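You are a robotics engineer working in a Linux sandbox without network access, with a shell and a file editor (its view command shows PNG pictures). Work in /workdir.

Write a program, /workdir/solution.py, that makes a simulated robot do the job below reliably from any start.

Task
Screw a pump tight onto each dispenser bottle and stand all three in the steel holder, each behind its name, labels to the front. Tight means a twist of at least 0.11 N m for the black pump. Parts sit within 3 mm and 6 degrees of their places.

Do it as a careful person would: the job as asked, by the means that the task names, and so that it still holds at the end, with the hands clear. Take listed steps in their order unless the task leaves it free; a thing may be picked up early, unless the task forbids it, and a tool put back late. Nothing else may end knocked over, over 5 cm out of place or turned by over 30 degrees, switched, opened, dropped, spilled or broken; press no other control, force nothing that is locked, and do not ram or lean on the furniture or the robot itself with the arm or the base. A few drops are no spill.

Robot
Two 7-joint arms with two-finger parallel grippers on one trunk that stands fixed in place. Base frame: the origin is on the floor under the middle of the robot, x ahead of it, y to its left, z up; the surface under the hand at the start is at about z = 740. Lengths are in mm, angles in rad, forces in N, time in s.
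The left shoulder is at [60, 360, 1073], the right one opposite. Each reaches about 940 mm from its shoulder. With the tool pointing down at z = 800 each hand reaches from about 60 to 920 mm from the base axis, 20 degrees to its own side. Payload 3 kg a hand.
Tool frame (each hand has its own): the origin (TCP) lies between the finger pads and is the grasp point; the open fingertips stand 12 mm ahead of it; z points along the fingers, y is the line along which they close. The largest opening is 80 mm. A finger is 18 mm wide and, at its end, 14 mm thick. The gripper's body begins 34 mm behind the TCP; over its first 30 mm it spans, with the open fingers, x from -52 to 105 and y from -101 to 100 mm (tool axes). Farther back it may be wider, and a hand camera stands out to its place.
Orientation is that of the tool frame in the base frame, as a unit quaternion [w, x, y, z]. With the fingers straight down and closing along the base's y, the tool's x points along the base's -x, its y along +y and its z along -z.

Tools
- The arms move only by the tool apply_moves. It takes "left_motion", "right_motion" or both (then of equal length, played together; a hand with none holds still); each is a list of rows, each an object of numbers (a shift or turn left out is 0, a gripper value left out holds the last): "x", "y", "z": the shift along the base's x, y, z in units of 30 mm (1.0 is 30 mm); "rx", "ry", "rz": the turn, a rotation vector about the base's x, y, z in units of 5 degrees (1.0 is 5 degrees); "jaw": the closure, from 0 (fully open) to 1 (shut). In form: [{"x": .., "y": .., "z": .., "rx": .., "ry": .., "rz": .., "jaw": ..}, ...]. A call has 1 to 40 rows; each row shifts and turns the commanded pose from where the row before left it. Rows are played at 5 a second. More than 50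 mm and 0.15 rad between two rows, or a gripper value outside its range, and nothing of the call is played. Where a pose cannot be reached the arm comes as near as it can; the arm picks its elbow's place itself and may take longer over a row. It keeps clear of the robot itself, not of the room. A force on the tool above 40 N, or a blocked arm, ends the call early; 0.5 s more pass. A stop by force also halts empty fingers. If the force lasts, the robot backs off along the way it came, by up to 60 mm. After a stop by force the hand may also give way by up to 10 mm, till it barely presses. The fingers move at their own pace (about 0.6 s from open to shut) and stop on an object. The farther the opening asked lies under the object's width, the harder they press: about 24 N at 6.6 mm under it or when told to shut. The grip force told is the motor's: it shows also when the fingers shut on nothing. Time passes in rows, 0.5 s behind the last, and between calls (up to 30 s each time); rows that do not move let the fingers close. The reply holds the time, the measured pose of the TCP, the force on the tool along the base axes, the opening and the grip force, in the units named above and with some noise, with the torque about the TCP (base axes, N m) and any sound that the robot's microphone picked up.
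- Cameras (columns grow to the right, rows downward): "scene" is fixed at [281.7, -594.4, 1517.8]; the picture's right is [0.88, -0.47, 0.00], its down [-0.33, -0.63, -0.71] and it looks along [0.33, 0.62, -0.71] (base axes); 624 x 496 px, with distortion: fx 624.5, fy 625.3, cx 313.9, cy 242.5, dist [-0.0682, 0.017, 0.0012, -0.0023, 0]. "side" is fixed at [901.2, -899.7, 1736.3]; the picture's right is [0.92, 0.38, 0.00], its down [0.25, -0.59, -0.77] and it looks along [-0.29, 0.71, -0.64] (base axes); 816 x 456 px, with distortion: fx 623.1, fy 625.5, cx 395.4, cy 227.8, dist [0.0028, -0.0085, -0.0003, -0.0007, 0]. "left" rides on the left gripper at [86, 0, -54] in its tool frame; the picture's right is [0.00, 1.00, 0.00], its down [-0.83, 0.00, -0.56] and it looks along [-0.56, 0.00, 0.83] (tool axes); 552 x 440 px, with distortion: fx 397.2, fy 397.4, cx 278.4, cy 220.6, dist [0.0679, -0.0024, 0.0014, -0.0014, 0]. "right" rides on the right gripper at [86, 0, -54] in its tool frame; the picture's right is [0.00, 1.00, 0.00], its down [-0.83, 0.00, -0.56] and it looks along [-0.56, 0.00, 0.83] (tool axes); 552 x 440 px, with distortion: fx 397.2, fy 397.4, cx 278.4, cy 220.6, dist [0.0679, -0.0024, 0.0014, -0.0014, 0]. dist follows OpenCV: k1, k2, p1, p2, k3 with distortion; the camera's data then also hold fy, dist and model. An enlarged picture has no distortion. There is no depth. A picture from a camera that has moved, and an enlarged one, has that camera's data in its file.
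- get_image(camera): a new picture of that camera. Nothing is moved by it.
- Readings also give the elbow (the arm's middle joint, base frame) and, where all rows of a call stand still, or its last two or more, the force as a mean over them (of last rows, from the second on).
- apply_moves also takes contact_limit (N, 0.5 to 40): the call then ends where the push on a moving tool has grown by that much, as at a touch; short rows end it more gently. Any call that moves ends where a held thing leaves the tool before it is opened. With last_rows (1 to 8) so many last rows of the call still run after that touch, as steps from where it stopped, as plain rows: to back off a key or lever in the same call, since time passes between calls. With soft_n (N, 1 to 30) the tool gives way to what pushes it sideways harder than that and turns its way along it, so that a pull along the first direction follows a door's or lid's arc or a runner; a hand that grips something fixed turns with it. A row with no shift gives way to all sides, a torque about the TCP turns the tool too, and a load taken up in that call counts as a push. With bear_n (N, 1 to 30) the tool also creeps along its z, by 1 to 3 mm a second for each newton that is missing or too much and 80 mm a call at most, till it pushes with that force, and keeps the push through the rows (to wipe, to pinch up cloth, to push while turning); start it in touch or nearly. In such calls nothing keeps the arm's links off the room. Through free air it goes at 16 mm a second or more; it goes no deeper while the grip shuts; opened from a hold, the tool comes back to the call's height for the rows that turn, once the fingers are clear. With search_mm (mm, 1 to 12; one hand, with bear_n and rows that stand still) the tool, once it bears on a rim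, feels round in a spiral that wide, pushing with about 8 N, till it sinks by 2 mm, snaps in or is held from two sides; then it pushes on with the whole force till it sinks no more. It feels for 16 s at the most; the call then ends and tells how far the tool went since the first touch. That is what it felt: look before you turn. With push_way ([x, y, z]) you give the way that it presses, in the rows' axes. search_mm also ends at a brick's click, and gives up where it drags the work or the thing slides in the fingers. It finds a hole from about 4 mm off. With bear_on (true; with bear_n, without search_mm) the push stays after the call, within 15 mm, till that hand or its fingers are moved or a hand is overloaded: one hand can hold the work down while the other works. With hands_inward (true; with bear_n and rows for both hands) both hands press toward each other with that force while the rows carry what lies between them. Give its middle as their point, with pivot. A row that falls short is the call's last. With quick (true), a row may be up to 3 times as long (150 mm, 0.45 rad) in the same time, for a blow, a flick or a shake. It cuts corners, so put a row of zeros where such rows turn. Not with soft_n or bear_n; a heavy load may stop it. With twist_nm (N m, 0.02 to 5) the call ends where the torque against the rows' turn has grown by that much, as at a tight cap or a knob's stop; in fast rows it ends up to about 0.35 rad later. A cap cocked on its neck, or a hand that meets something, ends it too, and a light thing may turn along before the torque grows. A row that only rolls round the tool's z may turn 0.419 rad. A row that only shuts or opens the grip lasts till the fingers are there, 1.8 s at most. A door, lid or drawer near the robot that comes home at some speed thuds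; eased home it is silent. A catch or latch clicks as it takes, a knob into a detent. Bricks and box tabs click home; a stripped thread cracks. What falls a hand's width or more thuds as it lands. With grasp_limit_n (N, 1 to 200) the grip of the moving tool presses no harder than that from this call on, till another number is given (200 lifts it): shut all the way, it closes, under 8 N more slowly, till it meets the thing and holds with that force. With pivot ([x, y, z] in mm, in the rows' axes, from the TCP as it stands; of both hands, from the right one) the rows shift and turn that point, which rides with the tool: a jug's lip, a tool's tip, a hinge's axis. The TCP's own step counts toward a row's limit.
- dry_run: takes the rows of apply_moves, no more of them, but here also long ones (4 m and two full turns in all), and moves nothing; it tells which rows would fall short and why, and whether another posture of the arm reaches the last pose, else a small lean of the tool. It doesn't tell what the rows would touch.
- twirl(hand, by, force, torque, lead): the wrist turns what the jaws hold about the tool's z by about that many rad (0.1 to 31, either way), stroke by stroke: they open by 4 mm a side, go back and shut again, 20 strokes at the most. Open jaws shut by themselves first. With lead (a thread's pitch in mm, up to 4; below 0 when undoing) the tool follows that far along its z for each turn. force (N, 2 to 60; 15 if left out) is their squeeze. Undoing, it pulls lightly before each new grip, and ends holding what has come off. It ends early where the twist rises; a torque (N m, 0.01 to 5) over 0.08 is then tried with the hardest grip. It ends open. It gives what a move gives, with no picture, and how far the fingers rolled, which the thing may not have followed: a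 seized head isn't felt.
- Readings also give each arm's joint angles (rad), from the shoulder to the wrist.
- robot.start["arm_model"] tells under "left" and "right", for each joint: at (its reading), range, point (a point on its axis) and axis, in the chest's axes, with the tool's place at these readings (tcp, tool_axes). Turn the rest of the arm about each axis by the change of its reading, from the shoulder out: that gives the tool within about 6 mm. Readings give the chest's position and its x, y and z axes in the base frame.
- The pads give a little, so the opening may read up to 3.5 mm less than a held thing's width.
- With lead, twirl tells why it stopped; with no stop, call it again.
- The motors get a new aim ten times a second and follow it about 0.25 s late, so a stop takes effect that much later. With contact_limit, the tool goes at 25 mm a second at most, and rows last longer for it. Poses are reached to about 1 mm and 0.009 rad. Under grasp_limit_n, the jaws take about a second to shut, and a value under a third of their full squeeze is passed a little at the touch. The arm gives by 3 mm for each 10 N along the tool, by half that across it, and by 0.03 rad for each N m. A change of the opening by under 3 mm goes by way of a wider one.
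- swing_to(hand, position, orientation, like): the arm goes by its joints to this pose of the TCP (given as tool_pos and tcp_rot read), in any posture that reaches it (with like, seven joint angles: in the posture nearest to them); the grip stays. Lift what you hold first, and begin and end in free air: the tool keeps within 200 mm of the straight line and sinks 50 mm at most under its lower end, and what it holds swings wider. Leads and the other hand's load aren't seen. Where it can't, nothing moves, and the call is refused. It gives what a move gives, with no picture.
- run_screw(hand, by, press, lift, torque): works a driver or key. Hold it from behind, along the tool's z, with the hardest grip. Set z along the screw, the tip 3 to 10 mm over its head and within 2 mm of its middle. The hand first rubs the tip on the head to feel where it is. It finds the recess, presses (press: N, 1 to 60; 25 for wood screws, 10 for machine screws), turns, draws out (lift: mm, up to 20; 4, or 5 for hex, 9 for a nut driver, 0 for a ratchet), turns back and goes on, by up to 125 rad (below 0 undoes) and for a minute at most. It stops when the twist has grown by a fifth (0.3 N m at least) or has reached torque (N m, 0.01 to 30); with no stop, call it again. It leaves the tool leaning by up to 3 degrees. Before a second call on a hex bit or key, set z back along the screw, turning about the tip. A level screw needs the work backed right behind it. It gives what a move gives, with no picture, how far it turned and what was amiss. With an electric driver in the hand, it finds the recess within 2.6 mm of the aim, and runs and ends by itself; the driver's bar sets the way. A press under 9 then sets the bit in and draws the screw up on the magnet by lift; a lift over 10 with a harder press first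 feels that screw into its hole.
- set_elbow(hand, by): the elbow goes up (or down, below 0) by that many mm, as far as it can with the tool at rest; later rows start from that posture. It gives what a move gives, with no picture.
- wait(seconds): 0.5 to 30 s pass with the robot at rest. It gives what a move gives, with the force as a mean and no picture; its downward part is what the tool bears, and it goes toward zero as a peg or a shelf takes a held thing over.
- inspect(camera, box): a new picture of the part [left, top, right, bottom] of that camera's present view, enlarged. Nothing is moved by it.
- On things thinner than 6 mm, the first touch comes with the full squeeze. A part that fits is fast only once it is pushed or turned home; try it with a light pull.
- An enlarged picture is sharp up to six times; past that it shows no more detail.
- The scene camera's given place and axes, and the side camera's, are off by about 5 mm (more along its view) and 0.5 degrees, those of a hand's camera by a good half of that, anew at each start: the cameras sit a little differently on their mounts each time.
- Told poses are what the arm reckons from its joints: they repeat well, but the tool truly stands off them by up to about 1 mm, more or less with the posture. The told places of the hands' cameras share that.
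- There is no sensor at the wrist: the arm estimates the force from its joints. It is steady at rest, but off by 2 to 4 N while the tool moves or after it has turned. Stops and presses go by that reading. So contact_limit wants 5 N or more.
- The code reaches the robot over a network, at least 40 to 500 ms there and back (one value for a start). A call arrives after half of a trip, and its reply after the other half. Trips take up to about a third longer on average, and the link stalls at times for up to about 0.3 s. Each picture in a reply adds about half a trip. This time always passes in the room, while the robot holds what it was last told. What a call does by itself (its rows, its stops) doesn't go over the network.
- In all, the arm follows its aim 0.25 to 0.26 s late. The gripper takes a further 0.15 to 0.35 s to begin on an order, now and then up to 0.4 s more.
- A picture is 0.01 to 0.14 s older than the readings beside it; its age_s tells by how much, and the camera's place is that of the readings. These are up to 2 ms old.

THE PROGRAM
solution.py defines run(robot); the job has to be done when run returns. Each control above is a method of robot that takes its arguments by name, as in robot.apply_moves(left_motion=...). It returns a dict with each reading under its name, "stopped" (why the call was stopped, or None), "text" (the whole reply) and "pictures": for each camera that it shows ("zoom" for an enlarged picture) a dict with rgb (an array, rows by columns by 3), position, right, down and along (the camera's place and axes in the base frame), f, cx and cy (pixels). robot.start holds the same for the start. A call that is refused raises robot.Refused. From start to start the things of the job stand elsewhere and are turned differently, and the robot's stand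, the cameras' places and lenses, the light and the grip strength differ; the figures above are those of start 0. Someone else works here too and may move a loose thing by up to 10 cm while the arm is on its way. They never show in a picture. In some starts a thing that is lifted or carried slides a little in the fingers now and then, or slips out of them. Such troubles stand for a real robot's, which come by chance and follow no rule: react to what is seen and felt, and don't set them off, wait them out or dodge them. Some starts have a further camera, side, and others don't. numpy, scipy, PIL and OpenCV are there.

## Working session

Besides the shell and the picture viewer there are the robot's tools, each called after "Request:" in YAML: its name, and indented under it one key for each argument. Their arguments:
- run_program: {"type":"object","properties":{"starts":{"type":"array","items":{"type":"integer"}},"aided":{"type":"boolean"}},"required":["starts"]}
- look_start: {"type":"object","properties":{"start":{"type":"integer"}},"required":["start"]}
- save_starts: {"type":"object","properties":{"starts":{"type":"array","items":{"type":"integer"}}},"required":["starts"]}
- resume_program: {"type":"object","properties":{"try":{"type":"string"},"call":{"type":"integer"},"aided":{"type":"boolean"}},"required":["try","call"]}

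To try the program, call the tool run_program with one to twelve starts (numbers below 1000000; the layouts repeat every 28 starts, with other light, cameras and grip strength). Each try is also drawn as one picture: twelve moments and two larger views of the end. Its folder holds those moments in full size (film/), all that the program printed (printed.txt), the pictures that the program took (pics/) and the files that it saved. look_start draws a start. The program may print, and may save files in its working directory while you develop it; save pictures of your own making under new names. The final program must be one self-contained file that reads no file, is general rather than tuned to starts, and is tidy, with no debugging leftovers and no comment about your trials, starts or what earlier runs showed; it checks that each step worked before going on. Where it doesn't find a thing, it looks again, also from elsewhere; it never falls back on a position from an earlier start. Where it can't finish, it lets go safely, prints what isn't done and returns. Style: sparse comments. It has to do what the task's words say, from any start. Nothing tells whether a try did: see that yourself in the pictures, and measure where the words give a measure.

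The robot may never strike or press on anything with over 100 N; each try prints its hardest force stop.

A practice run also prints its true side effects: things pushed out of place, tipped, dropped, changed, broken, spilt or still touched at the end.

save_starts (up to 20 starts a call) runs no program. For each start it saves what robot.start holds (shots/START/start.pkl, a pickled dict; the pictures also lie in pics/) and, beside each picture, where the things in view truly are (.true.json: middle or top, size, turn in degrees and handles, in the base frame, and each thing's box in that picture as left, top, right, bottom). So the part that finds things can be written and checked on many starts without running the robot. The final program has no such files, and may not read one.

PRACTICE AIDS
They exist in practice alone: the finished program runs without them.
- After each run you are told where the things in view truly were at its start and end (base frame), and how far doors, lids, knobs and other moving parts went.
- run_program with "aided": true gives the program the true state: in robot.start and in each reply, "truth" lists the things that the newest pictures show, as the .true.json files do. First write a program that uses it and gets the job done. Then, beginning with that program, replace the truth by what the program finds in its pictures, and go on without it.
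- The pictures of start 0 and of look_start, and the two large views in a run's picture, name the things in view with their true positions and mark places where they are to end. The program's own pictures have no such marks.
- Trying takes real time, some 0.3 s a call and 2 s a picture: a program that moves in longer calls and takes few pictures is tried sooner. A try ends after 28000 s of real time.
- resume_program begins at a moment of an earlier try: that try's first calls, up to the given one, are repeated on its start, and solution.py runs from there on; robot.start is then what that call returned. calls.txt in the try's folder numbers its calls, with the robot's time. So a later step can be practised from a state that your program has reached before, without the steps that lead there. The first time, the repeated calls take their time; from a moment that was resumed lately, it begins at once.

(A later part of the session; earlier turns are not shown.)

Request:
run_program:
  starts: [0,1,2,3,4,5,6,9,11,19,22,26]
  aided: true

```text
start 0: the program ran to its end; ended at 1547 s after 867 calls; force stops 0; side effects: none; picture: runs/026_start0/film.png
truly, at the start (base frame, mm): steel bottle holder middle [665.0, 154.0, 762.0], turned 143.0 degrees; shampoo dispenser bottle middle [471.0, 206.0, 816.0], turned -35.0 degrees; conditioner dispenser bottle middle [644.0, 314.0, 816.0], turned -80.0 degrees; shower gel dispenser bottle middle [457.0, 358.0, 816.0], turned -55.0 degrees; black pump middle [588.0, -18.0, 752.0], turned 61.0 degrees; black pump middle [623.0, -246.0, 834.0], turned -130.0 degrees; black pump middle [594.0, -308.0, 834.0], turned -110.0 degrees; white draining rack middle [632.0, -253.0, 807.0], turned -115.0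 degrees
truly, at the end (base frame, mm): steel bottle holder middle [665.0, 154.0, 762.0], turned 143.0 degrees; shampoo dispenser bottle middle [732.0, 105.0, 823.0], turned 143.0 degrees; conditioner dispenser bottle middle [665.0, 154.0, 823.0], turned 144.0 degrees; shower gel dispenser bottle middle [457.0, 358.0, 816.0], turned -55.0 degrees; black pump middle [616.0, -309.0, 834.0], turned 104.0 degrees; black pump middle [738.0, 114.0, 843.0], turned 143.0 degrees; black pump middle [672.0, 163.0, 843.0], turned 143.0 degrees; white draining rack middle [632.0, -253.0, 807.0], turned -115.0 degrees

start 1: the program ran to its end; ended at 1295 s after 710 calls; force stops 0; side effects: none; picture: runs/026_start1/film.png
truly, at the start (base frame, mm): steel bottle holder middle [643.0, 67.0, 762.0], turned 50.0 degrees; shampoo dispenser bottle middle [545.0, 232.0, 816.0], turned 4.0 degrees; conditioner dispenser bottle middle [575.0, 418.0, 816.0], turned -168.0 degrees; shower gel dispenser bottle middle [430.0, 384.0, 816.0], turned -119.0 degrees; black pump middle [396.0, -111.0, 834.0], turned -77.0 degrees; black pump middle [400.0, -171.0, 834.0], turned -102.0 degrees; black pump middle [403.0, -240.0, 834.0], turned -82.0 degrees; white draining rack middle [411.0, -173.0, 807.0], turned -87.0 degrees; leaflet middle [899.0, 114.0, 873.0], turned -87.0 degrees
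truly, at the end (base frame, mm): steel bottle holder middle [643.0, 67.0, 762.0], turned 50.0 degrees; shampoo dispenser bottle middle [589.0, 4.0, 823.0], turned 50.0 degrees; conditioner dispenser bottle middle [642.0, 66.0, 823.0], turned 51.0 degrees; shower gel dispenser bottle middle [695.0, 129.0, 823.0], turned 50.0 degrees; black pump middle [597.0, -3.0, 843.0], turned 50.0 degrees; black pump middle [704.0, 122.0, 843.0], turned 49.0 degrees; black pump middle [650.0, 59.0, 843.0], turned 49.0 degrees

start 2: the program ran to its end; ended at 1474 s after 806 calls; force stops 0; side effects: none; picture: runs/026_start2/film.png
truly, at the start (base frame, mm): steel bottle holder middle [531.0, 8.0, 762.0], turned 59.0 degrees; shampoo dispenser bottle middle [589.0, 230.0, 816.0], turned -60.0 degrees; conditioner dispenser bottle middle [657.0, 317.0, 816.0], turned 78.0 degrees; shower gel dispenser bottle middle [447.0, 323.0, 816.0], turned 149.0 degrees; black pump middle [464.0, -188.0, 834.0], turned -88.0 degrees; black pump middle [456.0, -247.0, 834.0], turned -113.0 degrees; black pump middle [426.0, -382.0, 756.0], turned 174.0 degrees; white draining rack middle [466.0, -252.0, 807.0], turned -98.0 degrees; leaflet middle [834.0, -51.0, 873.0], turned -99.0 degrees
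truly, at the end (base frame, mm): steel bottle holder middle [531.0, 8.0, 762.0], turned 59.0 degrees; shampoo dispenser bottle middle [488.0, -61.0, 823.0], turned 60.0 degrees; conditioner dispenser bottle middle [531.0, 8.0, 823.0], turned 59.0 degrees; shower gel dispenser bottle middle [574.0, 79.0, 823.0], turned 58.0 degrees; black pump middle [497.0, -67.0, 843.0], turned 59.0 degrees; black pump middle [540.0, 3.0, 843.0], turned 58.0 degrees; black pump middle [584.0, 73.0, 843.0], turned 59.0 degrees; white draining rack middle [470.0, -254.0, 807.0], turned -96.0 degrees

start 3: the program ran to its end; ended at 1812 s after 861 calls; force stops 0; side effects: none; picture: runs/026_start3/film.png
truly, at the start (base frame, mm): steel bottle holder middle [543.0, 137.0, 762.0], turned 135.0 degrees; shampoo dispenser bottle middle [651.0, 300.0, 816.0], turned -14.0 degrees; conditioner dispenser bottle middle [719.0, 458.0, 816.0], turned -61.0 degrees; shower gel dispenser bottle middle [460.0, 417.0, 816.0], turned -96.0 degrees; black pump middle [543.0, -58.0, 834.0], turned -90.0 degrees; black pump middle [532.0, -117.0, 834.0], turned -115.0 degrees; black pump middle [532.0, -288.0, 752.0], turned -87.0 degrees; white draining rack middle [542.0, -122.0, 807.0], turned -100.0 degrees; leaflet middle [892.0, 168.0, 873.0], turned -93.0 degrees
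truly, at the end (base frame, mm): steel bottle holder middle [543.0, 137.0, 762.0], turned 135.0 degrees; shampoo dispenser bottle middle [601.0, 78.0, 823.0], turned 135.0 degrees; conditioner dispenser bottle middle [543.0, 136.0, 823.0], turned 137.0 degrees; shower gel dispenser bottle middle [486.0, 196.0, 823.0], turned 134.0 degrees; black pump middle [494.0, 203.0, 843.0], turned 133.0 degrees; black pump middle [609.0, 86.0, 843.0], turned 135.0 degrees; black pump middle [550.0, 144.0, 843.0], turned 137.0 degrees

start 4: the program ran to its end; ended at 1520 s after 728 calls; force stops 0; side effects: none; picture: runs/026_start4/film.png
truly, at the start (base frame, mm): steel bottle holder middle [625.0, 95.0, 762.0], turned 68.0 degrees; shampoo dispenser bottle middle [432.0, 233.0, 816.0], turned -31.0 degrees; conditioner dispenser bottle middle [635.0, 416.0, 816.0], turned 119.0 degrees; shower gel dispenser bottle middle [532.0, 392.0, 816.0], turned 156.0 degrees; black pump middle [568.0, -182.0, 834.0], turned -92.0 degrees; black pump middle [556.0, -241.0, 834.0], turned -117.0 degrees; black pump middle [536.0, -379.0, 752.0], turned 69.0 degrees; white draining rack middle [565.0, -246.0, 807.0], turned -102.0 degrees
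truly, at the end (base frame, mm): steel bottle holder middle [625.0, 95.0, 762.0], turned 68.0 degrees; shampoo dispenser bottle middle [593.0, 19.0, 823.0], turned 67.0 degrees; conditioner dispenser bottle middle [626.0, 95.0, 823.0], turned 69.0 degrees; shower gel dispenser bottle middle [657.0, 170.0, 823.0], turned 68.0 degrees; black pump middle [603.0, 15.0, 843.0], turned 68.0 degrees; black pump middle [667.0, 166.0, 843.0], turned 69.0 degrees; black pump middle [636.0, 91.0, 843.0], turned 68.0 degrees; white draining rack middle [565.0, -246.0, 807.0], turned -102.0 degrees

start 5: the program ran to its end; ended at 1413 s after 834 calls; force stops 0; side effects: none; picture: runs/026_start5/film.png
truly, at the start (base frame, mm): steel bottle holder middle [647.0, 27.0, 762.0], turned -115.0 degrees; shampoo dispenser bottle middle [598.0, 211.0, 816.0], turned 74.0 degrees; conditioner dispenser bottle middle [647.0, 302.0, 816.0], turned -116.0 degrees; shower gel dispenser bottle middle [425.0, 355.0, 816.0], turned 75.0 degrees; black pump middle [606.0, -236.0, 834.0], turned -58.0 degrees; black pump middle [628.0, -292.0, 834.0], turned -83.0 degrees; black pump middle [693.0, -390.0, 752.0], turned -12.0 degrees; white draining rack middle [639.0, -290.0, 807.0], turned -68.0 degrees
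truly, at the end (base frame, mm): steel bottle holder middle [647.0, 27.0, 762.0], turned -115.0 degrees; shampoo dispenser bottle middle [681.0, 100.0, 823.0], turned -115.0 degrees; conditioner dispenser bottle middle [647.0, 27.0, 823.0], turned -114.0 degrees; shower gel dispenser bottle middle [612.0, -48.0, 823.0], turned -116.0 degrees; black pump middle [671.0, 104.0, 843.0], turned -115.0 degrees; black pump middle [637.0, 31.0, 843.0], turned -114.0 degrees; black pump middle [602.0, -43.0, 843.0], turned -114.0 degrees; white draining rack middle [639.0, -290.0, 807.0], turned -68.0 degrees

start 6: the program ran to its end; ended at 1330 s after 768 calls; force stops 0; side effects: none; picture: runs/026_start6/film.png
truly, at the start (base frame, mm): steel bottle holder middle [606.0, 140.0, 762.0], turned -88.0 degrees; shampoo dispenser bottle middle [557.0, 343.0, 816.0], turned 127.0 degrees; conditioner dispenser bottle middle [713.0, 500.0, 816.0], turned -118.0 degrees; shower gel dispenser bottle middle [542.0, 482.0, 816.0], turned -144.0 degrees; black pump middle [479.0, 18.0, 834.0], turned -114.0 degrees; black pump middle [446.0, -33.0, 834.0], turned -139.0 degrees; black pump middle [408.0, -90.0, 834.0], turned -119.0 degrees; white draining rack middle [453.0, -41.0, 807.0], turned -124.0 degrees; leaflet middle [865.0, 259.0, 873.0], turned -90.0 degrees
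truly, at the end (base frame, mm): steel bottle holder middle [606.0, 140.0, 762.0], turned -88.0 degrees; shampoo dispenser bottle middle [605.0, 223.0, 823.0], turned -89.0 degrees; conditioner dispenser bottle middle [606.0, 140.0, 823.0], turned -87.0 degrees; shower gel dispenser bottle middle [607.0, 59.0, 823.0], turned -90.0 degrees; black pump middle [594.0, 223.0, 843.0], turned -90.0 degrees; black pump middle [596.0, 59.0, 843.0], turned -93.0 degrees; black pump middle [595.0, 140.0, 843.0], turned -89.0 degrees

start 9: the program ran to its end; ended at 1310 s after 771 calls; force stops 0; side effects: none; picture: runs/026_start9/film.png
truly, at the start (base frame, mm): steel bottle holder middle [523.0, 68.0, 762.0], turned 42.0 degrees; shampoo dispenser bottle middle [401.0, 253.0, 816.0], turned 91.0 degrees; conditioner dispenser bottle middle [525.0, 242.0, 816.0], turned -84.0 degrees; shower gel dispenser bottle middle [365.0, 375.0, 816.0], turned 105.0 degrees; black pump middle [383.0, -215.0, 834.0], turned -72.0 degrees; black pump middle [391.0, -275.0, 834.0], turned -97.0 degrees; black pump middle [400.0, -432.0, 752.0], turned 85.0 degrees; white draining rack middle [402.0, -277.0, 807.0], turned -82.0 degrees
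truly, at the end (base frame, mm): steel bottle holder middle [523.0, 68.0, 762.0], turned 42.0 degrees; shampoo dispenser bottle middle [463.0, 13.0, 823.0], turned 42.0 degrees; conditioner dispenser bottle middle [522.0, 69.0, 823.0], turned 44.0 degrees; shower gel dispenser bottle middle [583.0, 123.0, 823.0], turned 42.0 degrees; black pump middle [530.0, 61.0, 843.0], turned 42.0 degrees; black pump middle [470.0, 5.0, 843.0], turned 43.0 degrees; black pump middle [591.0, 116.0, 843.0], turned 46.0 degrees; white draining rack middle [402.0, -277.0, 807.0], turned -82.0 degrees

start 11: the program ran to its end; ended at 1780 s after 907 calls; force stops 4, the hardest at 48 N; side effects: none; picture: runs/026_start11/film.png
truly, at the start (base frame, mm): steel bottle holder middle [497.0, -32.0, 762.0], turned 17.0 degrees; shampoo dispenser bottle middle [531.0, 182.0, 816.0], turned 21.0 degrees; conditioner dispenser bottle middle [447.0, 253.0, 816.0], turned 60.0 degrees; shower gel dispenser bottle middle [323.0, 244.0, 816.0], turned 10.0 degrees; black pump middle [514.0, -269.0, 752.0], turned 133.0 degrees; black pump middle [478.0, -398.0, 834.0], turned -119.0 degrees; black pump middle [460.0, -464.0, 834.0], turned -99.0 degrees; white draining rack middle [487.0, -403.0, 807.0], turned -104.0 degrees; leaflet middle [814.0, -39.0, 873.0], turned -91.0 degrees
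truly, at the end (base frame, mm): steel bottle holder middle [497.0, -32.0, 762.0], turned 17.0 degrees; shampoo dispenser bottle middle [420.0, -56.0, 823.0], turned 18.0 degrees; conditioner dispenser bottle middle [497.0, -32.0, 823.0], turned 19.0 degrees; shower gel dispenser bottle middle [576.0, -7.0, 823.0], turned 17.0 degrees; black pump middle [500.0, -42.0, 843.0], turned 14.0 degrees; black pump middle [423.0, -66.0, 843.0], turned 18.0 degrees; black pump middle [580.0, -17.0, 843.0], turned 24.0 degrees; white draining rack middle [487.0, -403.0, 807.0], turned -104.0 degrees

start 19: the program ran to its end; ended at 1597 s after 754 calls; force stops 0; side effects: none; picture: runs/026_start19/film.png
truly, at the start (base frame, mm): steel bottle holder middle [680.0, 2.0, 762.0], turned -28.0 degrees; shampoo dispenser bottle middle [644.0, 213.0, 816.0], turned -49.0 degrees; conditioner dispenser bottle middle [797.0, 360.0, 816.0], turned -137.0 degrees; shower gel dispenser bottle middle [642.0, 416.0, 816.0], turned -80.0 degrees; black pump middle [674.0, -188.0, 834.0], turned -44.0 degrees; black pump middle [709.0, -237.0, 834.0], turned -69.0 degrees; black pump middle [620.0, -420.0, 752.0], turned 85.0 degrees; white draining rack middle [720.0, -233.0, 807.0], turned -54.0 degrees
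truly, at the end (base frame, mm): steel bottle holder middle [680.0, 2.0, 762.0], turned -28.0 degrees; shampoo dispenser bottle middle [607.0, 41.0, 823.0], turned -28.0 degrees; conditioner dispenser bottle middle [680.0, 2.0, 823.0], turned -26.0 degrees; shower gel dispenser bottle middle [752.0, -35.0, 823.0], turned -27.0 degrees; black pump middle [602.0, 31.0, 843.0], turned -27.0 degrees; black pump middle [672.0, -5.0, 843.0], turned -45.0 degrees; black pump middle [748.0, -45.0, 843.0], turned -25.0 degrees

start 22: the program ran to its end; ended at 1531 s after 816 calls; force stops 0; side effects: none; picture: runs/026_start22/film.png
truly, at the start (base frame, mm): steel bottle holder middle [693.0, -40.0, 762.0], turned 11.0 degrees; shampoo dispenser bottle middle [690.0, 238.0, 816.0], turned 179.0 degrees; conditioner dispenser bottle middle [789.0, 411.0, 816.0], turned -155.0 degrees; shower gel dispenser bottle middle [495.0, 346.0, 816.0], turned 61.0 degrees; black pump middle [589.0, -178.0, 834.0], turned -55.0 degrees; black pump middle [615.0, -232.0, 834.0], turned -80.0 degrees; black pump middle [697.0, -338.0, 752.0], turned -58.0 degrees; white draining rack middle [625.0, -231.0, 807.0], turned -65.0 degrees
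truly, at the end (base frame, mm): steel bottle holder middle [693.0, -40.0, 762.0], turned 11.0 degrees; shampoo dispenser bottle middle [612.0, -56.0, 823.0], turned 11.0 degrees; conditioner dispenser bottle middle [693.0, -39.0, 823.0], turned 11.0 degrees; shower gel dispenser bottle middle [773.0, -23.0, 823.0], turned 11.0 degrees; black pump middle [614.0, -67.0, 843.0], turned 12.0 degrees; black pump middle [776.0, -34.0, 843.0], turned 13.0 degrees; black pump middle [691.0, -28.0, 843.0], turned -172.0 degrees

start 26: the program ran to its end; ended at 2067 s after 972 calls; force stops 0; side effects: none; picture: runs/026_start26/film.png
truly, at the start (base frame, mm): steel bottle holder middle [576.0, 217.0, 762.0], turned 176.0 degrees; shampoo dispenser bottle middle [431.0, 313.0, 816.0], turned -100.0 degrees; conditioner dispenser bottle middle [643.0, 466.0, 816.0], turned -158.0 degrees; shower gel dispenser bottle middle [448.0, 439.0, 816.0], turned 42.0 degrees; black pump middle [470.0, 111.0, 753.0], turned 79.0 degrees; black pump middle [500.0, -13.0, 834.0], turned -91.0 degrees; black pump middle [516.0, -80.0, 834.0], turned -71.0 degrees; white draining rack middle [511.0, -13.0, 807.0], turned -76.0 degrees; leaflet middle [848.0, 112.0, 873.0], turned -89.0 degrees
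truly, at the end (base frame, mm): steel bottle holder middle [576.0, 217.0, 762.0], turned 176.0 degrees; shampoo dispenser bottle middle [659.0, 211.0, 823.0], turned 175.0 degrees; conditioner dispenser bottle middle [577.0, 217.0, 823.0], turned 177.0 degrees; shower gel dispenser bottle middle [495.0, 223.0, 823.0], turned 173.0 degrees; black pump middle [578.0, 228.0, 843.0], turned 177.0 degrees; black pump middle [496.0, 234.0, 843.0], turned 173.0 degrees; black pump middle [660.0, 222.0, 843.0], turned 175.0 degrees
```

```bash
cd /workdir; for s in 0 1 2 3 4 5 6 9 11 19 22 26; do echo "== $s"; grep -a -e '^!!' -e Traceback -e Error -e '^Not done' -e 'no way there' -e heard runs/026_start$s/log.txt | cut -c1-130; done
```

```text
== 0
!! #50 v20 sup 0.93 the left hand did not get through: stopped in row 4 (left hand): the held thing left the tool; the commanded p
      #561 t=1008.6 swing_to stopped: stopped (right hand): the held thing left the tool; the commanded pose is now the measured o
!! #561 v134 sup 0.86 the right arm did not get through: stopped (right hand): the held thing left the tool; the commanded pose is
!! #625 v155 sup 0.90 there is no place to look from
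!! #668 v164 sup 0.90 there is no place to look from
!! #708 v173 sup 0.89 there is no place to look from
!! #749 v182 sup 0.90 the right hand did not get through: stopped in row 1 (right hand): the held thing left the tool; the command
Not done: the shower gel bottle has no tight pump and is not in the holder.
== 1
== 2
== 3
!! #50 v20 sup 0.94 the left hand did not get through: stopped in row 4 (left hand): the held thing left the tool; the commanded p
!! #655 v160 sup 0.86 the right hand did not get through: stopped in row 8 (right hand): the held thing left the tool; the command
== 4
== 5
!! #494 v123 sup 0.87 there is no place to look from
!! #536 v132 sup 0.79 there is no place to look from
== 6
!! #290 v73 sup 0.91 the left hand did not get through: stopped in row 9 (left hand): the held thing left the tool; the commanded 
== 9
== 11
!! #676 v145 sup 0.79 the right hand did not get through: stopped in row 4 (right hand): the force on the tool passed its limit at
!! #678 v145 sup 0.79 the right hand did not get through: stopped in row 2 (right hand): the force on the tool passed its limit at
      #682 t=1340.5 swing_to stopped: None ['heard: thud, thud']
== 19
== 22
== 26
!! #568 v134 sup 0.86 the right hand did not get through: stopped in row 1 (right hand): the held thing left the tool; the command
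!! #649 v153 sup 0.85 the left hand did not get through: stopped in row 7 (left hand): the held thing left the tool; the commanded
!! #682 v162 sup 0.97 the right hand did not get through: stopped in row 4 (right hand): the held thing left the tool; the command
!! #878 v206 sup 0.96 the conditioner slipped out of the fingers
```

```bash
cd /workdir; ls; ls dev; wc -l dev/p[0-9]_*.py; ls runs | tail -15
```

```text
dev
pics
runs
shots
solution.py
start0
base0.py
dbg.py
e.py
e_collect.py
e_hold.py
ed.py
fake.py
g.py
g1.py
g2.py
g3.py
g4.py
g5.py
hand.py
lg.sh
lib.py
m.jpg
m0.jpg
m12.jpg
m24.jpg
mk.sh
mont.py
old
p1_core.py
p2_shapes.py
p3_view.py
p4_find.py
p5_move.py
p6_job.py
plan_test.py
sv.py
trace.py
truth.py
two.sh
v.py
x_hang.py
  334 dev/p1_core.py
  134 dev/p2_shapes.py
  158 dev/p3_view.py
  285 dev/p4_find.py
  318 dev/p5_move.py
  344 dev/p6_job.py
 1573 total
025_start4
025_start5
025_start7
026_start0
026_start1
026_start11
026_start19
026_start2
026_start22
026_start26
026_start3
026_start4
026_start5
026_start6
026_start9
```

```bash
cd /workdir/dev; cat p1_core.py p2_shapes.py
```

```text
"""Screws a pump onto each of three dispenser bottles and stands them in their holder.

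Lengths are in mm and angles in rad; a pose is a 4 x 4 matrix in the base frame.
"""
import contextlib
import functools
import itertools

import cv2
import numpy as np
from numpy.linalg import inv as inverse
from scipy import ndimage
from scipy.spatial.transform import Rotation

TABLE = 740.0
DEG = np.pi / 180
X, Y, Z = np.eye(3)


class Trouble(Exception):
    """A step did not work; the job goes on from a fresh look."""


# ---------------------------------------------------------------- poses

def unit(v):
    v = np.asarray(v, float)
    return v / np.maximum(np.linalg.norm(v, axis=-1, keepdims=True), 1e-9)


def wrap(angle):
    return (angle + np.pi) % (2 * np.pi) - np.pi


def bearing(v):
    return np.arctan2(v[1], v[0])


def heading(angle):
    return np.array([np.cos(angle), np.sin(angle), 0.0])


def pose(place=(0, 0, 0), axes=np.eye(3)):
    result = np.eye(4)
    result[:3, :3], result[:3, 3] = axes, place
    return result


def shift(x=0.0, y=0.0, z=0.0):
    return pose((x, y, z))


def turn(vector):
    return pose(axes=cv2.Rodrigues(np.asarray(vector, float))[0])


def upright(xy, z, yaw=0.0):
    return shift(xy[0], xy[1], z) @ turn(yaw * Z)


def apply(t, points):
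    return np.asarray(points, float) @ t[:3, :3].T + t[:3, 3]


def raised(t, by):
    return shift(z=by) @ t


def at_height(t, z):
    return raised(t, z - t[2, 3])


def yaw_of(t):
    return bearing(t[:, 0])


def difference(a, b):
    """The shift and the rotation vector that lead from pose a to pose b."""
    return b[:3, 3] - a[:3, 3], Rotation.from_matrix(b[:3, :3] @ a[:3, :3].T).as_rotvec()


def nudged(t, step, spin):
    return pose(t[:3, 3] + step, turn(spin)[:3, :3] @ t[:3, :3])


def apart(a, b):
    return float(np.linalg.norm(a[:2, 3] - b[:2, 3]))


def over(xy, z, yaw, lean=0.0):
    """A tool pose with the fingers down and the camera toward yaw; lean turns the fingers that way."""
    return upright(xy, z, yaw) @ turn(np.pi * X) @ turn(lean * Y)


# ---------------------------------------------------------------- arms

def box_points(xs, ys, zs, spacing=1e9):
    """Points on the surface of a box; by default its corners."""
    lines = [np.linspace(a, b, int((b - a) / spacing) + 2) for a, b in (xs, ys, zs)]
    grid = np.array(list(itertools.product(*lines)))
    return grid[((grid == grid.min(0)) | (grid == grid.max(0))).any(1)]


HAND_BODY = np.vstack([
    box_points((-20, 20), (-101, 101), (-110, -34), 18),
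    box_points((-52, -30), (-16, 16), (-82, -46), 18),
    box_points((76, 110), (-13, 13), (-83, -49), 18),
    box_points((25, 76), (-6, 6), (-95, -70), 18),
])


def finger_points(opening):
    inner = opening / 2
    one = np.vstack([box_points((-9, 9), (inner, inner + 14), (-6, 12)),
                     box_points((-11, 11), (inner + 12, inner + 26), (-34, -22))])
    return np.vstack([one, one * (1, -1, 1)])


class Arm:
    """Kinematics and outline of one arm, for many postures at a time."""

    def __init__(self, model, chest, side):
        self.home = np.array(model["at"])
        self.axes = unit(model["axis"]) @ chest[:3, :3].T
        self.points = apply(chest, model["point"])
        self.low, self.high = np.array(model["range"]).T
        tool_axes = Rotation.from_matrix(np.array(model["tool_axes"]).T).as_matrix()
        self.tool = chest @ pose(model["tcp"], tool_axes)
        self.shoulder, elbow, wrist = self.points[0], self.points[3], self.points[4]
        along = self.axes[4] * np.sign(self.axes[4] @ (wrist - elbow))
        inward = -side * self.axes[5] * np.sign(self.axes[5][1])
        behind = [apply(self.tool, (0, 0, -z)) for z in (130, 165, 207, 240)]
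        self.balls = [(3, elbow, 80), (3, wrist - 290 * along, 62), (4, wrist - 220 * along, 58),
                      (4, wrist - 160 * along + 40 * inward, 52), (4, wrist - 100 * along + 75 * inward, 45),
                      (4, wrist - 50 * along + 85 * inward, 45), (4, wrist + 80 * inward, 56), (4, wrist, 58),
                      (5, (wrist + behind[2]) / 2, 54), (5, behind[0], 45), (5, behind[1], 45),
                      (5, behind[2], 47), (5, behind[3], 47),
                      (6, apply(self.tool, (0, 68, -130)), 28), (6, apply(self.tool, (0, -68, -130)), 28)]

    def links(self, q):
        frames, total = [], np.eye(4)
        for axis, point, angle in zip(self.axes, self.points, (q - self.home).T):
            cross = np.cross(np.eye(3), axis)
            step = np.tile(np.eye(4), (len(q), 1, 1))
            step[:, :3, :3] += (np.sin(angle)[:, None, None] * cross
                                + (1 - np.cos(angle))[:, None, None] * (cross @ cross))
            step[:, :3, 3] = point - step[:, :3, :3] @ point
            total = total @ step
            frames.append(total)
        return frames

    def solve(self, goals, seeds, rounds=30):
        """Postures for the goals, and how far each stays from a joint's end (below 0: not reached)."""
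        goals = np.asarray(goals).reshape(-1, 4, 4)
        q = np.broadcast_to(seeds, (len(goals), 7)).copy()
        miss = np.ones(len(goals))
        for _ in range(rounds):
            live = np.flatnonzero(miss > 5e-4)
            if not len(live):
                break
            frames = self.links(q[live])
            tool = frames[-1] @ self.tool
            spin = Rotation.from_matrix(goals[live, :3, :3] @ tool[:, :3, :3].transpose(0, 2, 1)).as_rotvec()
            error = np.hstack([(goals[live, :3, 3] - tool[:, :3, 3]) / 400, spin])
            miss[live] = np.linalg.norm(error, axis=1)
            jacobian = np.empty((len(live), 6, 7))
            for j, frame in enumerate(frames):
                axis = frame[:, :3, :3] @ self.axes[j]
                lever = tool[:, :3, 3] - frame[:, :3, :3] @ self.points[j] - frame[:, :3, 3]
                jacobian[:, :3, j], jacobian[:, 3:, j] = np.cross(axis, lever) / 400, axis
            back = jacobian.transpose(0, 2, 1)
            step = (back @ np.linalg.solve(jacobian @ back + 1e-3 * np.eye(6), error[..., None]))[..., 0]
            step *= np.minimum(1, 0.3 / np.maximum(np.abs(step).max(1, keepdims=True), 1e-9))
            q[live] = np.clip(q[live] + step, self.low, self.high)
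        # The elbow is stretched at 0.47 rad, well before its stop.
        slack = np.minimum(np.minimum(q - self.low, self.high - q).min(1), (q[:, 3] - 0.47) / 2.5)
        return q, np.where(miss < 3e-3, slack, -1.0)

    def natural(self, goals, twists=(0.0, 1.6, -1.6)):
        """Like solve, beginning with the elbow up and the wrist unwound."""
        goals = np.asarray(goals).reshape(-1, 4, 4)
        out = goals[:, :3, 3] - 200 * goals[:, :3, 2] - self.shoulder
        seeds = np.tile([0, 0.2, 0, 2.0, twists[0], 0.95, 0], (len(goals), 1))
        seeds[:, 0] = np.arctan2(out[:, 1], out[:, 0]) * np.sign(self.axes[0][2])
        middle = (self.low[6] + self.high[6]) / 2
        seeds[:, 6] = middle
        relative = (self.links(seeds)[-1] @ self.tool)[:, :3, :3].transpose(0, 2, 1) @ goals[:, :3, :3]
        roll = np.arctan2(relative[:, 1, 0] - relative[:, 0, 1], relative[:, 0, 0] + relative[:, 1, 1])
        seeds[:, 6] = np.clip(middle + roll * self.roll_sign, self.low[6], self.high[6])
        postures, slack = self.solve(goals, seeds)
        again = (slack < 0.1) & (goals[:, 2, 2] > -0.85) & (np.linalg.norm(out, axis=1) < 900)
        if len(twists) > 1 and again.any():
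            postures[again], slack[again] = self.natural(goals[again], twists[1:])
        return postures, slack

    @property
    def roll_sign(self):
        return np.sign(self.axes[6] @ self.tool[:3, 2])

    def outline(self, q, opening):
        """Centres (postures, points, 3) and radii of balls that cover forearm and hand."""
        frames = self.links(np.atleast_2d(q))
        tool = frames[-1] @ self.tool
        hand = np.vstack([HAND_BODY, finger_points(opening)])
        centres = [frames[j][:, None, :3, :3] @ c + frames[j][:, None, :3, 3] for j, c, _ in self.balls]
        centres.append(hand @ tool[:, :3, :3].transpose(0, 2, 1) + tool[:, None, :3, 3])
        return np.concatenate(centres, 1), np.r_[[r for _, _, r in self.balls], np.zeros(len(hand))]


class Hand:
    """Moves one hand and takes its pictures."""

    def __init__(self, robot, name, readings):
        self.robot, self.name, self.readings = robot, name, readings
        self.side = 1 if name == "left" else -1
        chest = pose(readings["chest position"], np.array(readings["chest axes"]).T)
        self.arm = Arm(readings["arm_model"][name], chest, self.side)
        self.aim = self.pose
        self.load, self.grip, self.width = None, None, 0.0
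        self.way_back, self.way_out = [], []
        self.mount, self.doubt = np.eye(4), 1.0
        self.first_view = View(robot.start["pictures"][name], self)

    def read(self, key):
        return np.array(self.readings[f"{self.name}_{key}"], float)

    @property
    def pose(self):
        return pose(self.read("tool_pos"), Rotation.from_quat(np.roll(self.read("tcp_rot"), -1)).as_matrix())

    @property
    def joints(self):
        return self.read("joint angles")

    @property
    def opening(self):
        return float(self.read("grip_width"))

    @property
    def keeps_hold(self):
        return abs(self.opening - self.width) < 3

    def play(self, rows, **options):
        """Plays the rows and returns why they were stopped, or None."""
        for first in range(0, len(rows), 40):
            reply = self.robot.apply_moves(**{f"{self.name}_motion": rows[first:first + 40]}, **options)
            self.readings.update(reply)
            if reply["stopped"]:
                return reply["stopped"]
        return None

    @staticmethod
    def row(step, spin):
        return dict(zip(("x", "y", "z", "rx", "ry", "rz"), map(float, np.r_[step / 30, spin / (5 * DEG)])))

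    def go(self, *goals, speed=200, **options):
        """Moves through the goals in straight lines and returns why it was stopped, or None."""
        rows = []
        for goal in goals:
            step, spin = difference(self.aim, goal)
            count = int(max(np.linalg.norm(step) / (0.2 * speed), np.linalg.norm(spin) / 0.145)) + 1
            rows += [self.row(step / count, spin / count)] * count
            self.aim = goal
        stopped = self.play(rows, **options)
        step, spin = difference(self.aim, self.pose)
        if np.linalg.norm(step) > 10 or np.linalg.norm(spin) > 4 * DEG:
            stopped = stopped or "it fell short"
        if stopped or np.linalg.norm(step) > 2 and self.read("grip_force") < 5:
            self.aim = self.pose
        return stopped

    def move(self, *goals, **options):
        stopped = self.go(*goals, **options)
        if stopped:
            raise Trouble(f"the {self.name} hand did not get through: {stopped}")

    def way_to(self, goal, count):
        """Poses on the straight way to a goal, rolling in the sense that the wrist allows."""
        roll = self.arm.roll_sign * (self.arm.natural(goal)[0][0, 6] - self.joints[6])
        step, spin = difference(self.aim @ turn(roll * Z), goal)
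        shares = np.arange(1, count + 1) / count
        return np.array([nudged(self.aim @ turn(share * roll * Z), share * step, share * spin) for share in shares])

    def settle(self, goal, within=0.3):
        """Trims the aim until the measured place is the goal's."""
        for _ in range(4):
            step, spin = difference(self.pose, goal)
            if np.linalg.norm(step[:2]) < within and abs(step[2]) < 1:
                break
            self.move(nudged(self.aim, 0.7 * step, 0.5 * spin))

    def swing(self, goal, like):
        quaternion = np.roll(Rotation.from_matrix(goal[:3, :3]).as_quat(), 1)
        reply = self.robot.swing_to(hand=self.name, position=goal[:3, 3].tolist(),
                                    orientation=quaternion.tolist(), like=like.tolist())
        self.readings.update(reply)
        self.aim = self.pose
        if reply["stopped"]:
            raise Trouble(f"the {self.name} arm did not get through: {reply['stopped']}")

    def lower(self, goal, speed=25):
        """Goes down to the goal or till something bears; returns the height that is left."""
        for _ in range(3):
            before = self.pose[2, 3]
            if not self.go(goal, speed=speed, contact_limit=7 if speed > 20 else 5):
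                break
            if before - self.pose[2, 3] < 1.5:
                break
        return self.pose[2, 3] - goal[2, 3]

    def sink(self, z, speed=25):
        return self.lower(raised(self.aim, z - self.pose[2, 3]), speed) if self.pose[2, 3] > z + 1 else 0.0

    def open(self, width=80):
        self.load = None
        if abs(self.opening - width) > 1.5:
            self.play([{"jaw": 1 - width / 80}])

    def shut(self, force=200):
        self.play([{"jaw": 1.0}], grasp_limit_n=force)
        self.width = self.opening
        return self.width

    def look(self, points=None):
        """A new view; with points, enlarged to the part of the picture that holds them."""
        if points is None:
            return View(self.robot.get_image(camera=self.name)["pictures"][self.name], self)
        whole = self.first_view
        seen = whole.project(apply(whole.tool @ inverse(self.pose), points))
        size = np.array(whole.image.shape[1::-1])
        half = size * np.clip((np.ptp(seen, axis=0) / size).max() / 2 + 0.04, 0.1, 0.5)
        middle = np.clip((seen.min(0) + seen.max(0)) / 2, half, size - half)
        box = np.r_[middle - half, middle + half].astype(int).tolist()
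        return View(self.robot.inspect(camera=self.name, box=box)["pictures"]["zoom"], self)

# ---------------------------------------------------------------- the parts
# Every part has z up and -y to its front (label, spout, names).  A pump's origin is the middle of
# its collar's lower edge, any other part's the middle of its foot.

KINDS = ("shampoo", "conditioner", "shower gel")
BOTTLE_RADIUS, BOTTLE_HEIGHT = 26.0, 152.0
TUBE_LENGTH, PUMP_HEIGHT, COLLAR_RADIUS = 125.0, 44.0, 15.65
THREAD_START, THREAD_SEAT, THREAD_TURN = 143.3, 137.3, 4 * np.pi
THREAD_LEAD = (THREAD_START - THREAD_SEAT) / THREAD_TURN
HOLDER_HEIGHT, HOLDER_FLOOR, HOLDER_HOLES = 45.0, 7.0, (-82.0, 0.0, 82.0)
RACK_HEIGHT, RACK_HOLES = 135.0, (-65.0, 0.0, 65.0)
LEAFLET_SLOPE = 62 * DEG


def ring(radius, z=0.0, x=0.0, count=48):
    """Points and tangents of a level circle."""
    angle = np.arange(count) * 2 * np.pi / count
    out = np.column_stack([np.cos(angle), np.sin(angle), np.zeros(count)])
    return radius * out + (x, 0, z), np.cross(Z, out)


def line(a, b, spacing=5.0):
    a, b = np.array(a, float), np.array(b, float)
    points = np.linspace(a, b, int(np.linalg.norm(b - a) / spacing) + 2)[1:-1]
    return points, np.tile(unit(b - a), (len(points), 1))


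def rectangle(x, y, z):
    corners = [(x, y, z), (-x, y, z), (-x, -y, z), (x, -y, z)]
    return [line(corners[i - 1], corners[i]) for i in range(4)]


def lathed(*profile):
    return np.vstack([ring(radius, z)[0] for radius, z in profile])


def rod(a, b, radius):
    """A round bar in the y-z plane."""
    across = np.array([X, unit(np.cross(X, np.subtract(b, a)))])
    circle = ring(radius, count=16)[0][:, :2] @ across
    return np.vstack([circle + a, circle + b])


def solid(low, high, radius=0.0, x=(0, 0), y=(0, 0)):
    """An upright box, grown sideways by a radius."""
    return np.mean([x, y, (low, high)], 1), np.ptp([x, y, (low, high)], axis=1) / 2, radius


class Shape:
    """A part's convex pieces and curves, which pictures show, and the solids that it fills."""

    def __init__(self, pieces=(), curves=(), solids=(), black=(), spacing=2.5):
        self.pieces, self.solids, self.spacing = list(pieces), solids, spacing
        self.black = np.reshape(black, (-1, 3))
        self.points, self.tangents = (np.vstack([np.empty((0, 3))] + [c[i] for c in curves]) for i in (0, 1))
        self.corners = np.vstack([self.points, *self.pieces])

    def distance(self, points):
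        nearest = np.inf
        for middle, half, radius in self.solids:
            out = np.abs(points - middle) - half
            aside = np.linalg.norm(np.maximum(out[..., :2], 0), axis=-1) + np.minimum(out[..., :2].max(-1), 0) - radius
            outside = np.hypot(np.maximum(aside, 0), np.maximum(out[..., 2], 0))
            nearest = np.minimum(nearest, outside + np.minimum(np.maximum(aside, out[..., 2]), 0))
        return nearest

    def edges(self, view, place):
        """Points of the part that lie on edges in the view, and the edges' normals there."""
        hulls = []
        for piece in self.pieces:
            flat = view.project(apply(place, piece))
            order = cv2.convexHull(np.float32(flat), returnPoints=False)[:, 0]
            order = np.r_[order, order[0]]
            hulls.append((piece[order], flat[order], unit(np.diff(flat[order], axis=0))[:, ::-1] * (1, -1)))
        along = view.project(apply(place, self.points + self.tangents)) - view.project(apply(place, self.points))
        points, normals = [self.points], [unit(along)[:, ::-1] * (1, -1)]
        for corners, flat, outward in hulls:
            run = np.r_[0, np.cumsum(np.linalg.norm(np.diff(corners, axis=0), axis=1))]
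            marks = np.arange(self.spacing / 2, run[-1], self.spacing)
            samples = np.column_stack([np.interp(marks, run, c) for c in corners.T])
            seen = view.project(apply(place, samples))
            free = np.ones(len(samples), bool)
            for _, other, away in hulls:
                if other is not flat:
                    free &= (seen @ away.T - (other[:-1] * away).sum(1)).max(1) > 1.5
            points.append(samples[free])
            normals.append(outward[np.searchsorted(run, marks) - 1][free])
        return np.vstack(points), np.vstack(normals)


def pump_solids(z, play=0.0):
    return [solid(z, z + 20 + play, 16), solid(z, z + PUMP_HEIGHT + play, 12),
            solid(z + 30, z + 42 + play, 4, y=(-35, 0))]


BODY = lathed((23, 0), (25.2, 1.2), (26, 4), (26, 118), (24.8, 125), (23, 128), (20, 131), (13, 135.5))
NECK = lathed((12, 135), (11.7, BOTTLE_HEIGHT))
BODY_SOLIDS = [solid(0, 132, BOTTLE_RADIUS), solid(0, BOTTLE_HEIGHT, 12)]
COLLAR = lathed((COLLAR_RADIUS, 0), (COLLAR_RADIUS, 16.5), (14, 19))
STEM = lathed((6.5, 19), (6.5, 32))
HEAD = lathed((12.1, 32), (12.1, 42), (10, PUMP_HEIGHT))
SPOUT = [rod((0, -8, 38), (0, -30, 38), 3.55), rod((0, -30, 38), (0, -35.5, 33), 3.45)]
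SPOUT_LINE = line((0, -16, 38), (0, -34, 38), 3)[0]
TOP = [COLLAR, STEM, HEAD, *SPOUT]
TUBE = [lathed((3, -TUBE_LENGTH), (3, -26)), lathed((3.3, -26), (7.5, -18), (7.5, 0))]
BLACK = np.vstack([ring(12.5, 14, count=12)[0], ring(8, 37, count=6)[0]])
RACK_FRAME = [box_points(x, (-25, 25), (low, RACK_HEIGHT))
              for x, low in (((-105, 105), RACK_HEIGHT - 3), ((-105, -102), 0), ((102, 105), 0))]
LEAFLET_TOP = 300 * np.array([np.cos(LEAFLET_SLOPE), np.sin(LEAFLET_SLOPE)])

BARE_BODY = Shape([BODY, NECK])
BOTTLE = Shape([BODY, NECK], [ring(9.4, BOTTLE_HEIGHT)], BODY_SOLIDS)
DISPENSER = Shape([BODY] + [piece + THREAD_SEAT * Z for piece in TOP], [], BODY_SOLIDS + pump_solids(THREAD_SEAT),
                  BLACK + THREAD_SEAT * Z, 2.0)
PUMP = Shape(TOP + TUBE, [], pump_solids(0) + [solid(-TUBE_LENGTH, 0, 3), solid(-25, 0, 7.5)], BLACK, 1.5)
PUMP_TOP = Shape(TOP, [], pump_solids(0), BLACK, 1.0)
HOLDER = Shape([], rectangle(128, 36, HOLDER_HEIGHT) + [ring(27, HOLDER_HEIGHT, x) for x in HOLDER_HOLES],
               [solid(0, HOLDER_HEIGHT, x=(-128, 128), y=(-36, 36))])
RACK = Shape(RACK_FRAME + [box_points((-105, 105), (-45, 45), (0, 4))], [],
             [solid(0, RACK_HEIGHT, x=(-105, 105), y=(-25, 25)), solid(0, 4, x=(-105, 105), y=(-45, 45))], spacing=4)
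# The leaflet's last solid is the wall behind it.
LEAFLET = Shape([], [line((-210, 0, 3), (210, 0, 3))] + [line((x, 0, 3), (x, *LEAFLET_TOP / 3)) for x in (-210, 210)],
                [solid(0, (k + 1) * LEAFLET_TOP[1] / 8, x=(-210, 210), y=(k * LEAFLET_TOP[0] / 8, 195)) for k in range(8)]
                + [solid(0, 2000, x=(-900, 900), y=(200, 900))])
ARM_BASE = Shape(solids=[solid(0, 320, 100)])
TABLE_EDGE = Shape([], [line((-350, 0, 0), (350, 0, 0))])

# Flat pieces of the parts, to search for.
MOUTH = Shape([], [ring(9.4, BOTTLE_HEIGHT)])
CROWN = Shape([HEAD + THREAD_SEAT * Z], black=ring(8, THREAD_SEAT + 40, count=6)[0])
FLAT_PUMP = Shape([COLLAR, HEAD, TUBE[1], lathed((3, -55), (3, -26))], black=BLACK)
RACK_TOP = Shape([], rectangle(105, 25, RACK_HEIGHT) + [ring(8.5, RACK_HEIGHT, x, 24) for x in RACK_HOLES])
LEAFLET_FOOT = Shape([], [line((-210, 0, 3), (210, 0, 3))])
```

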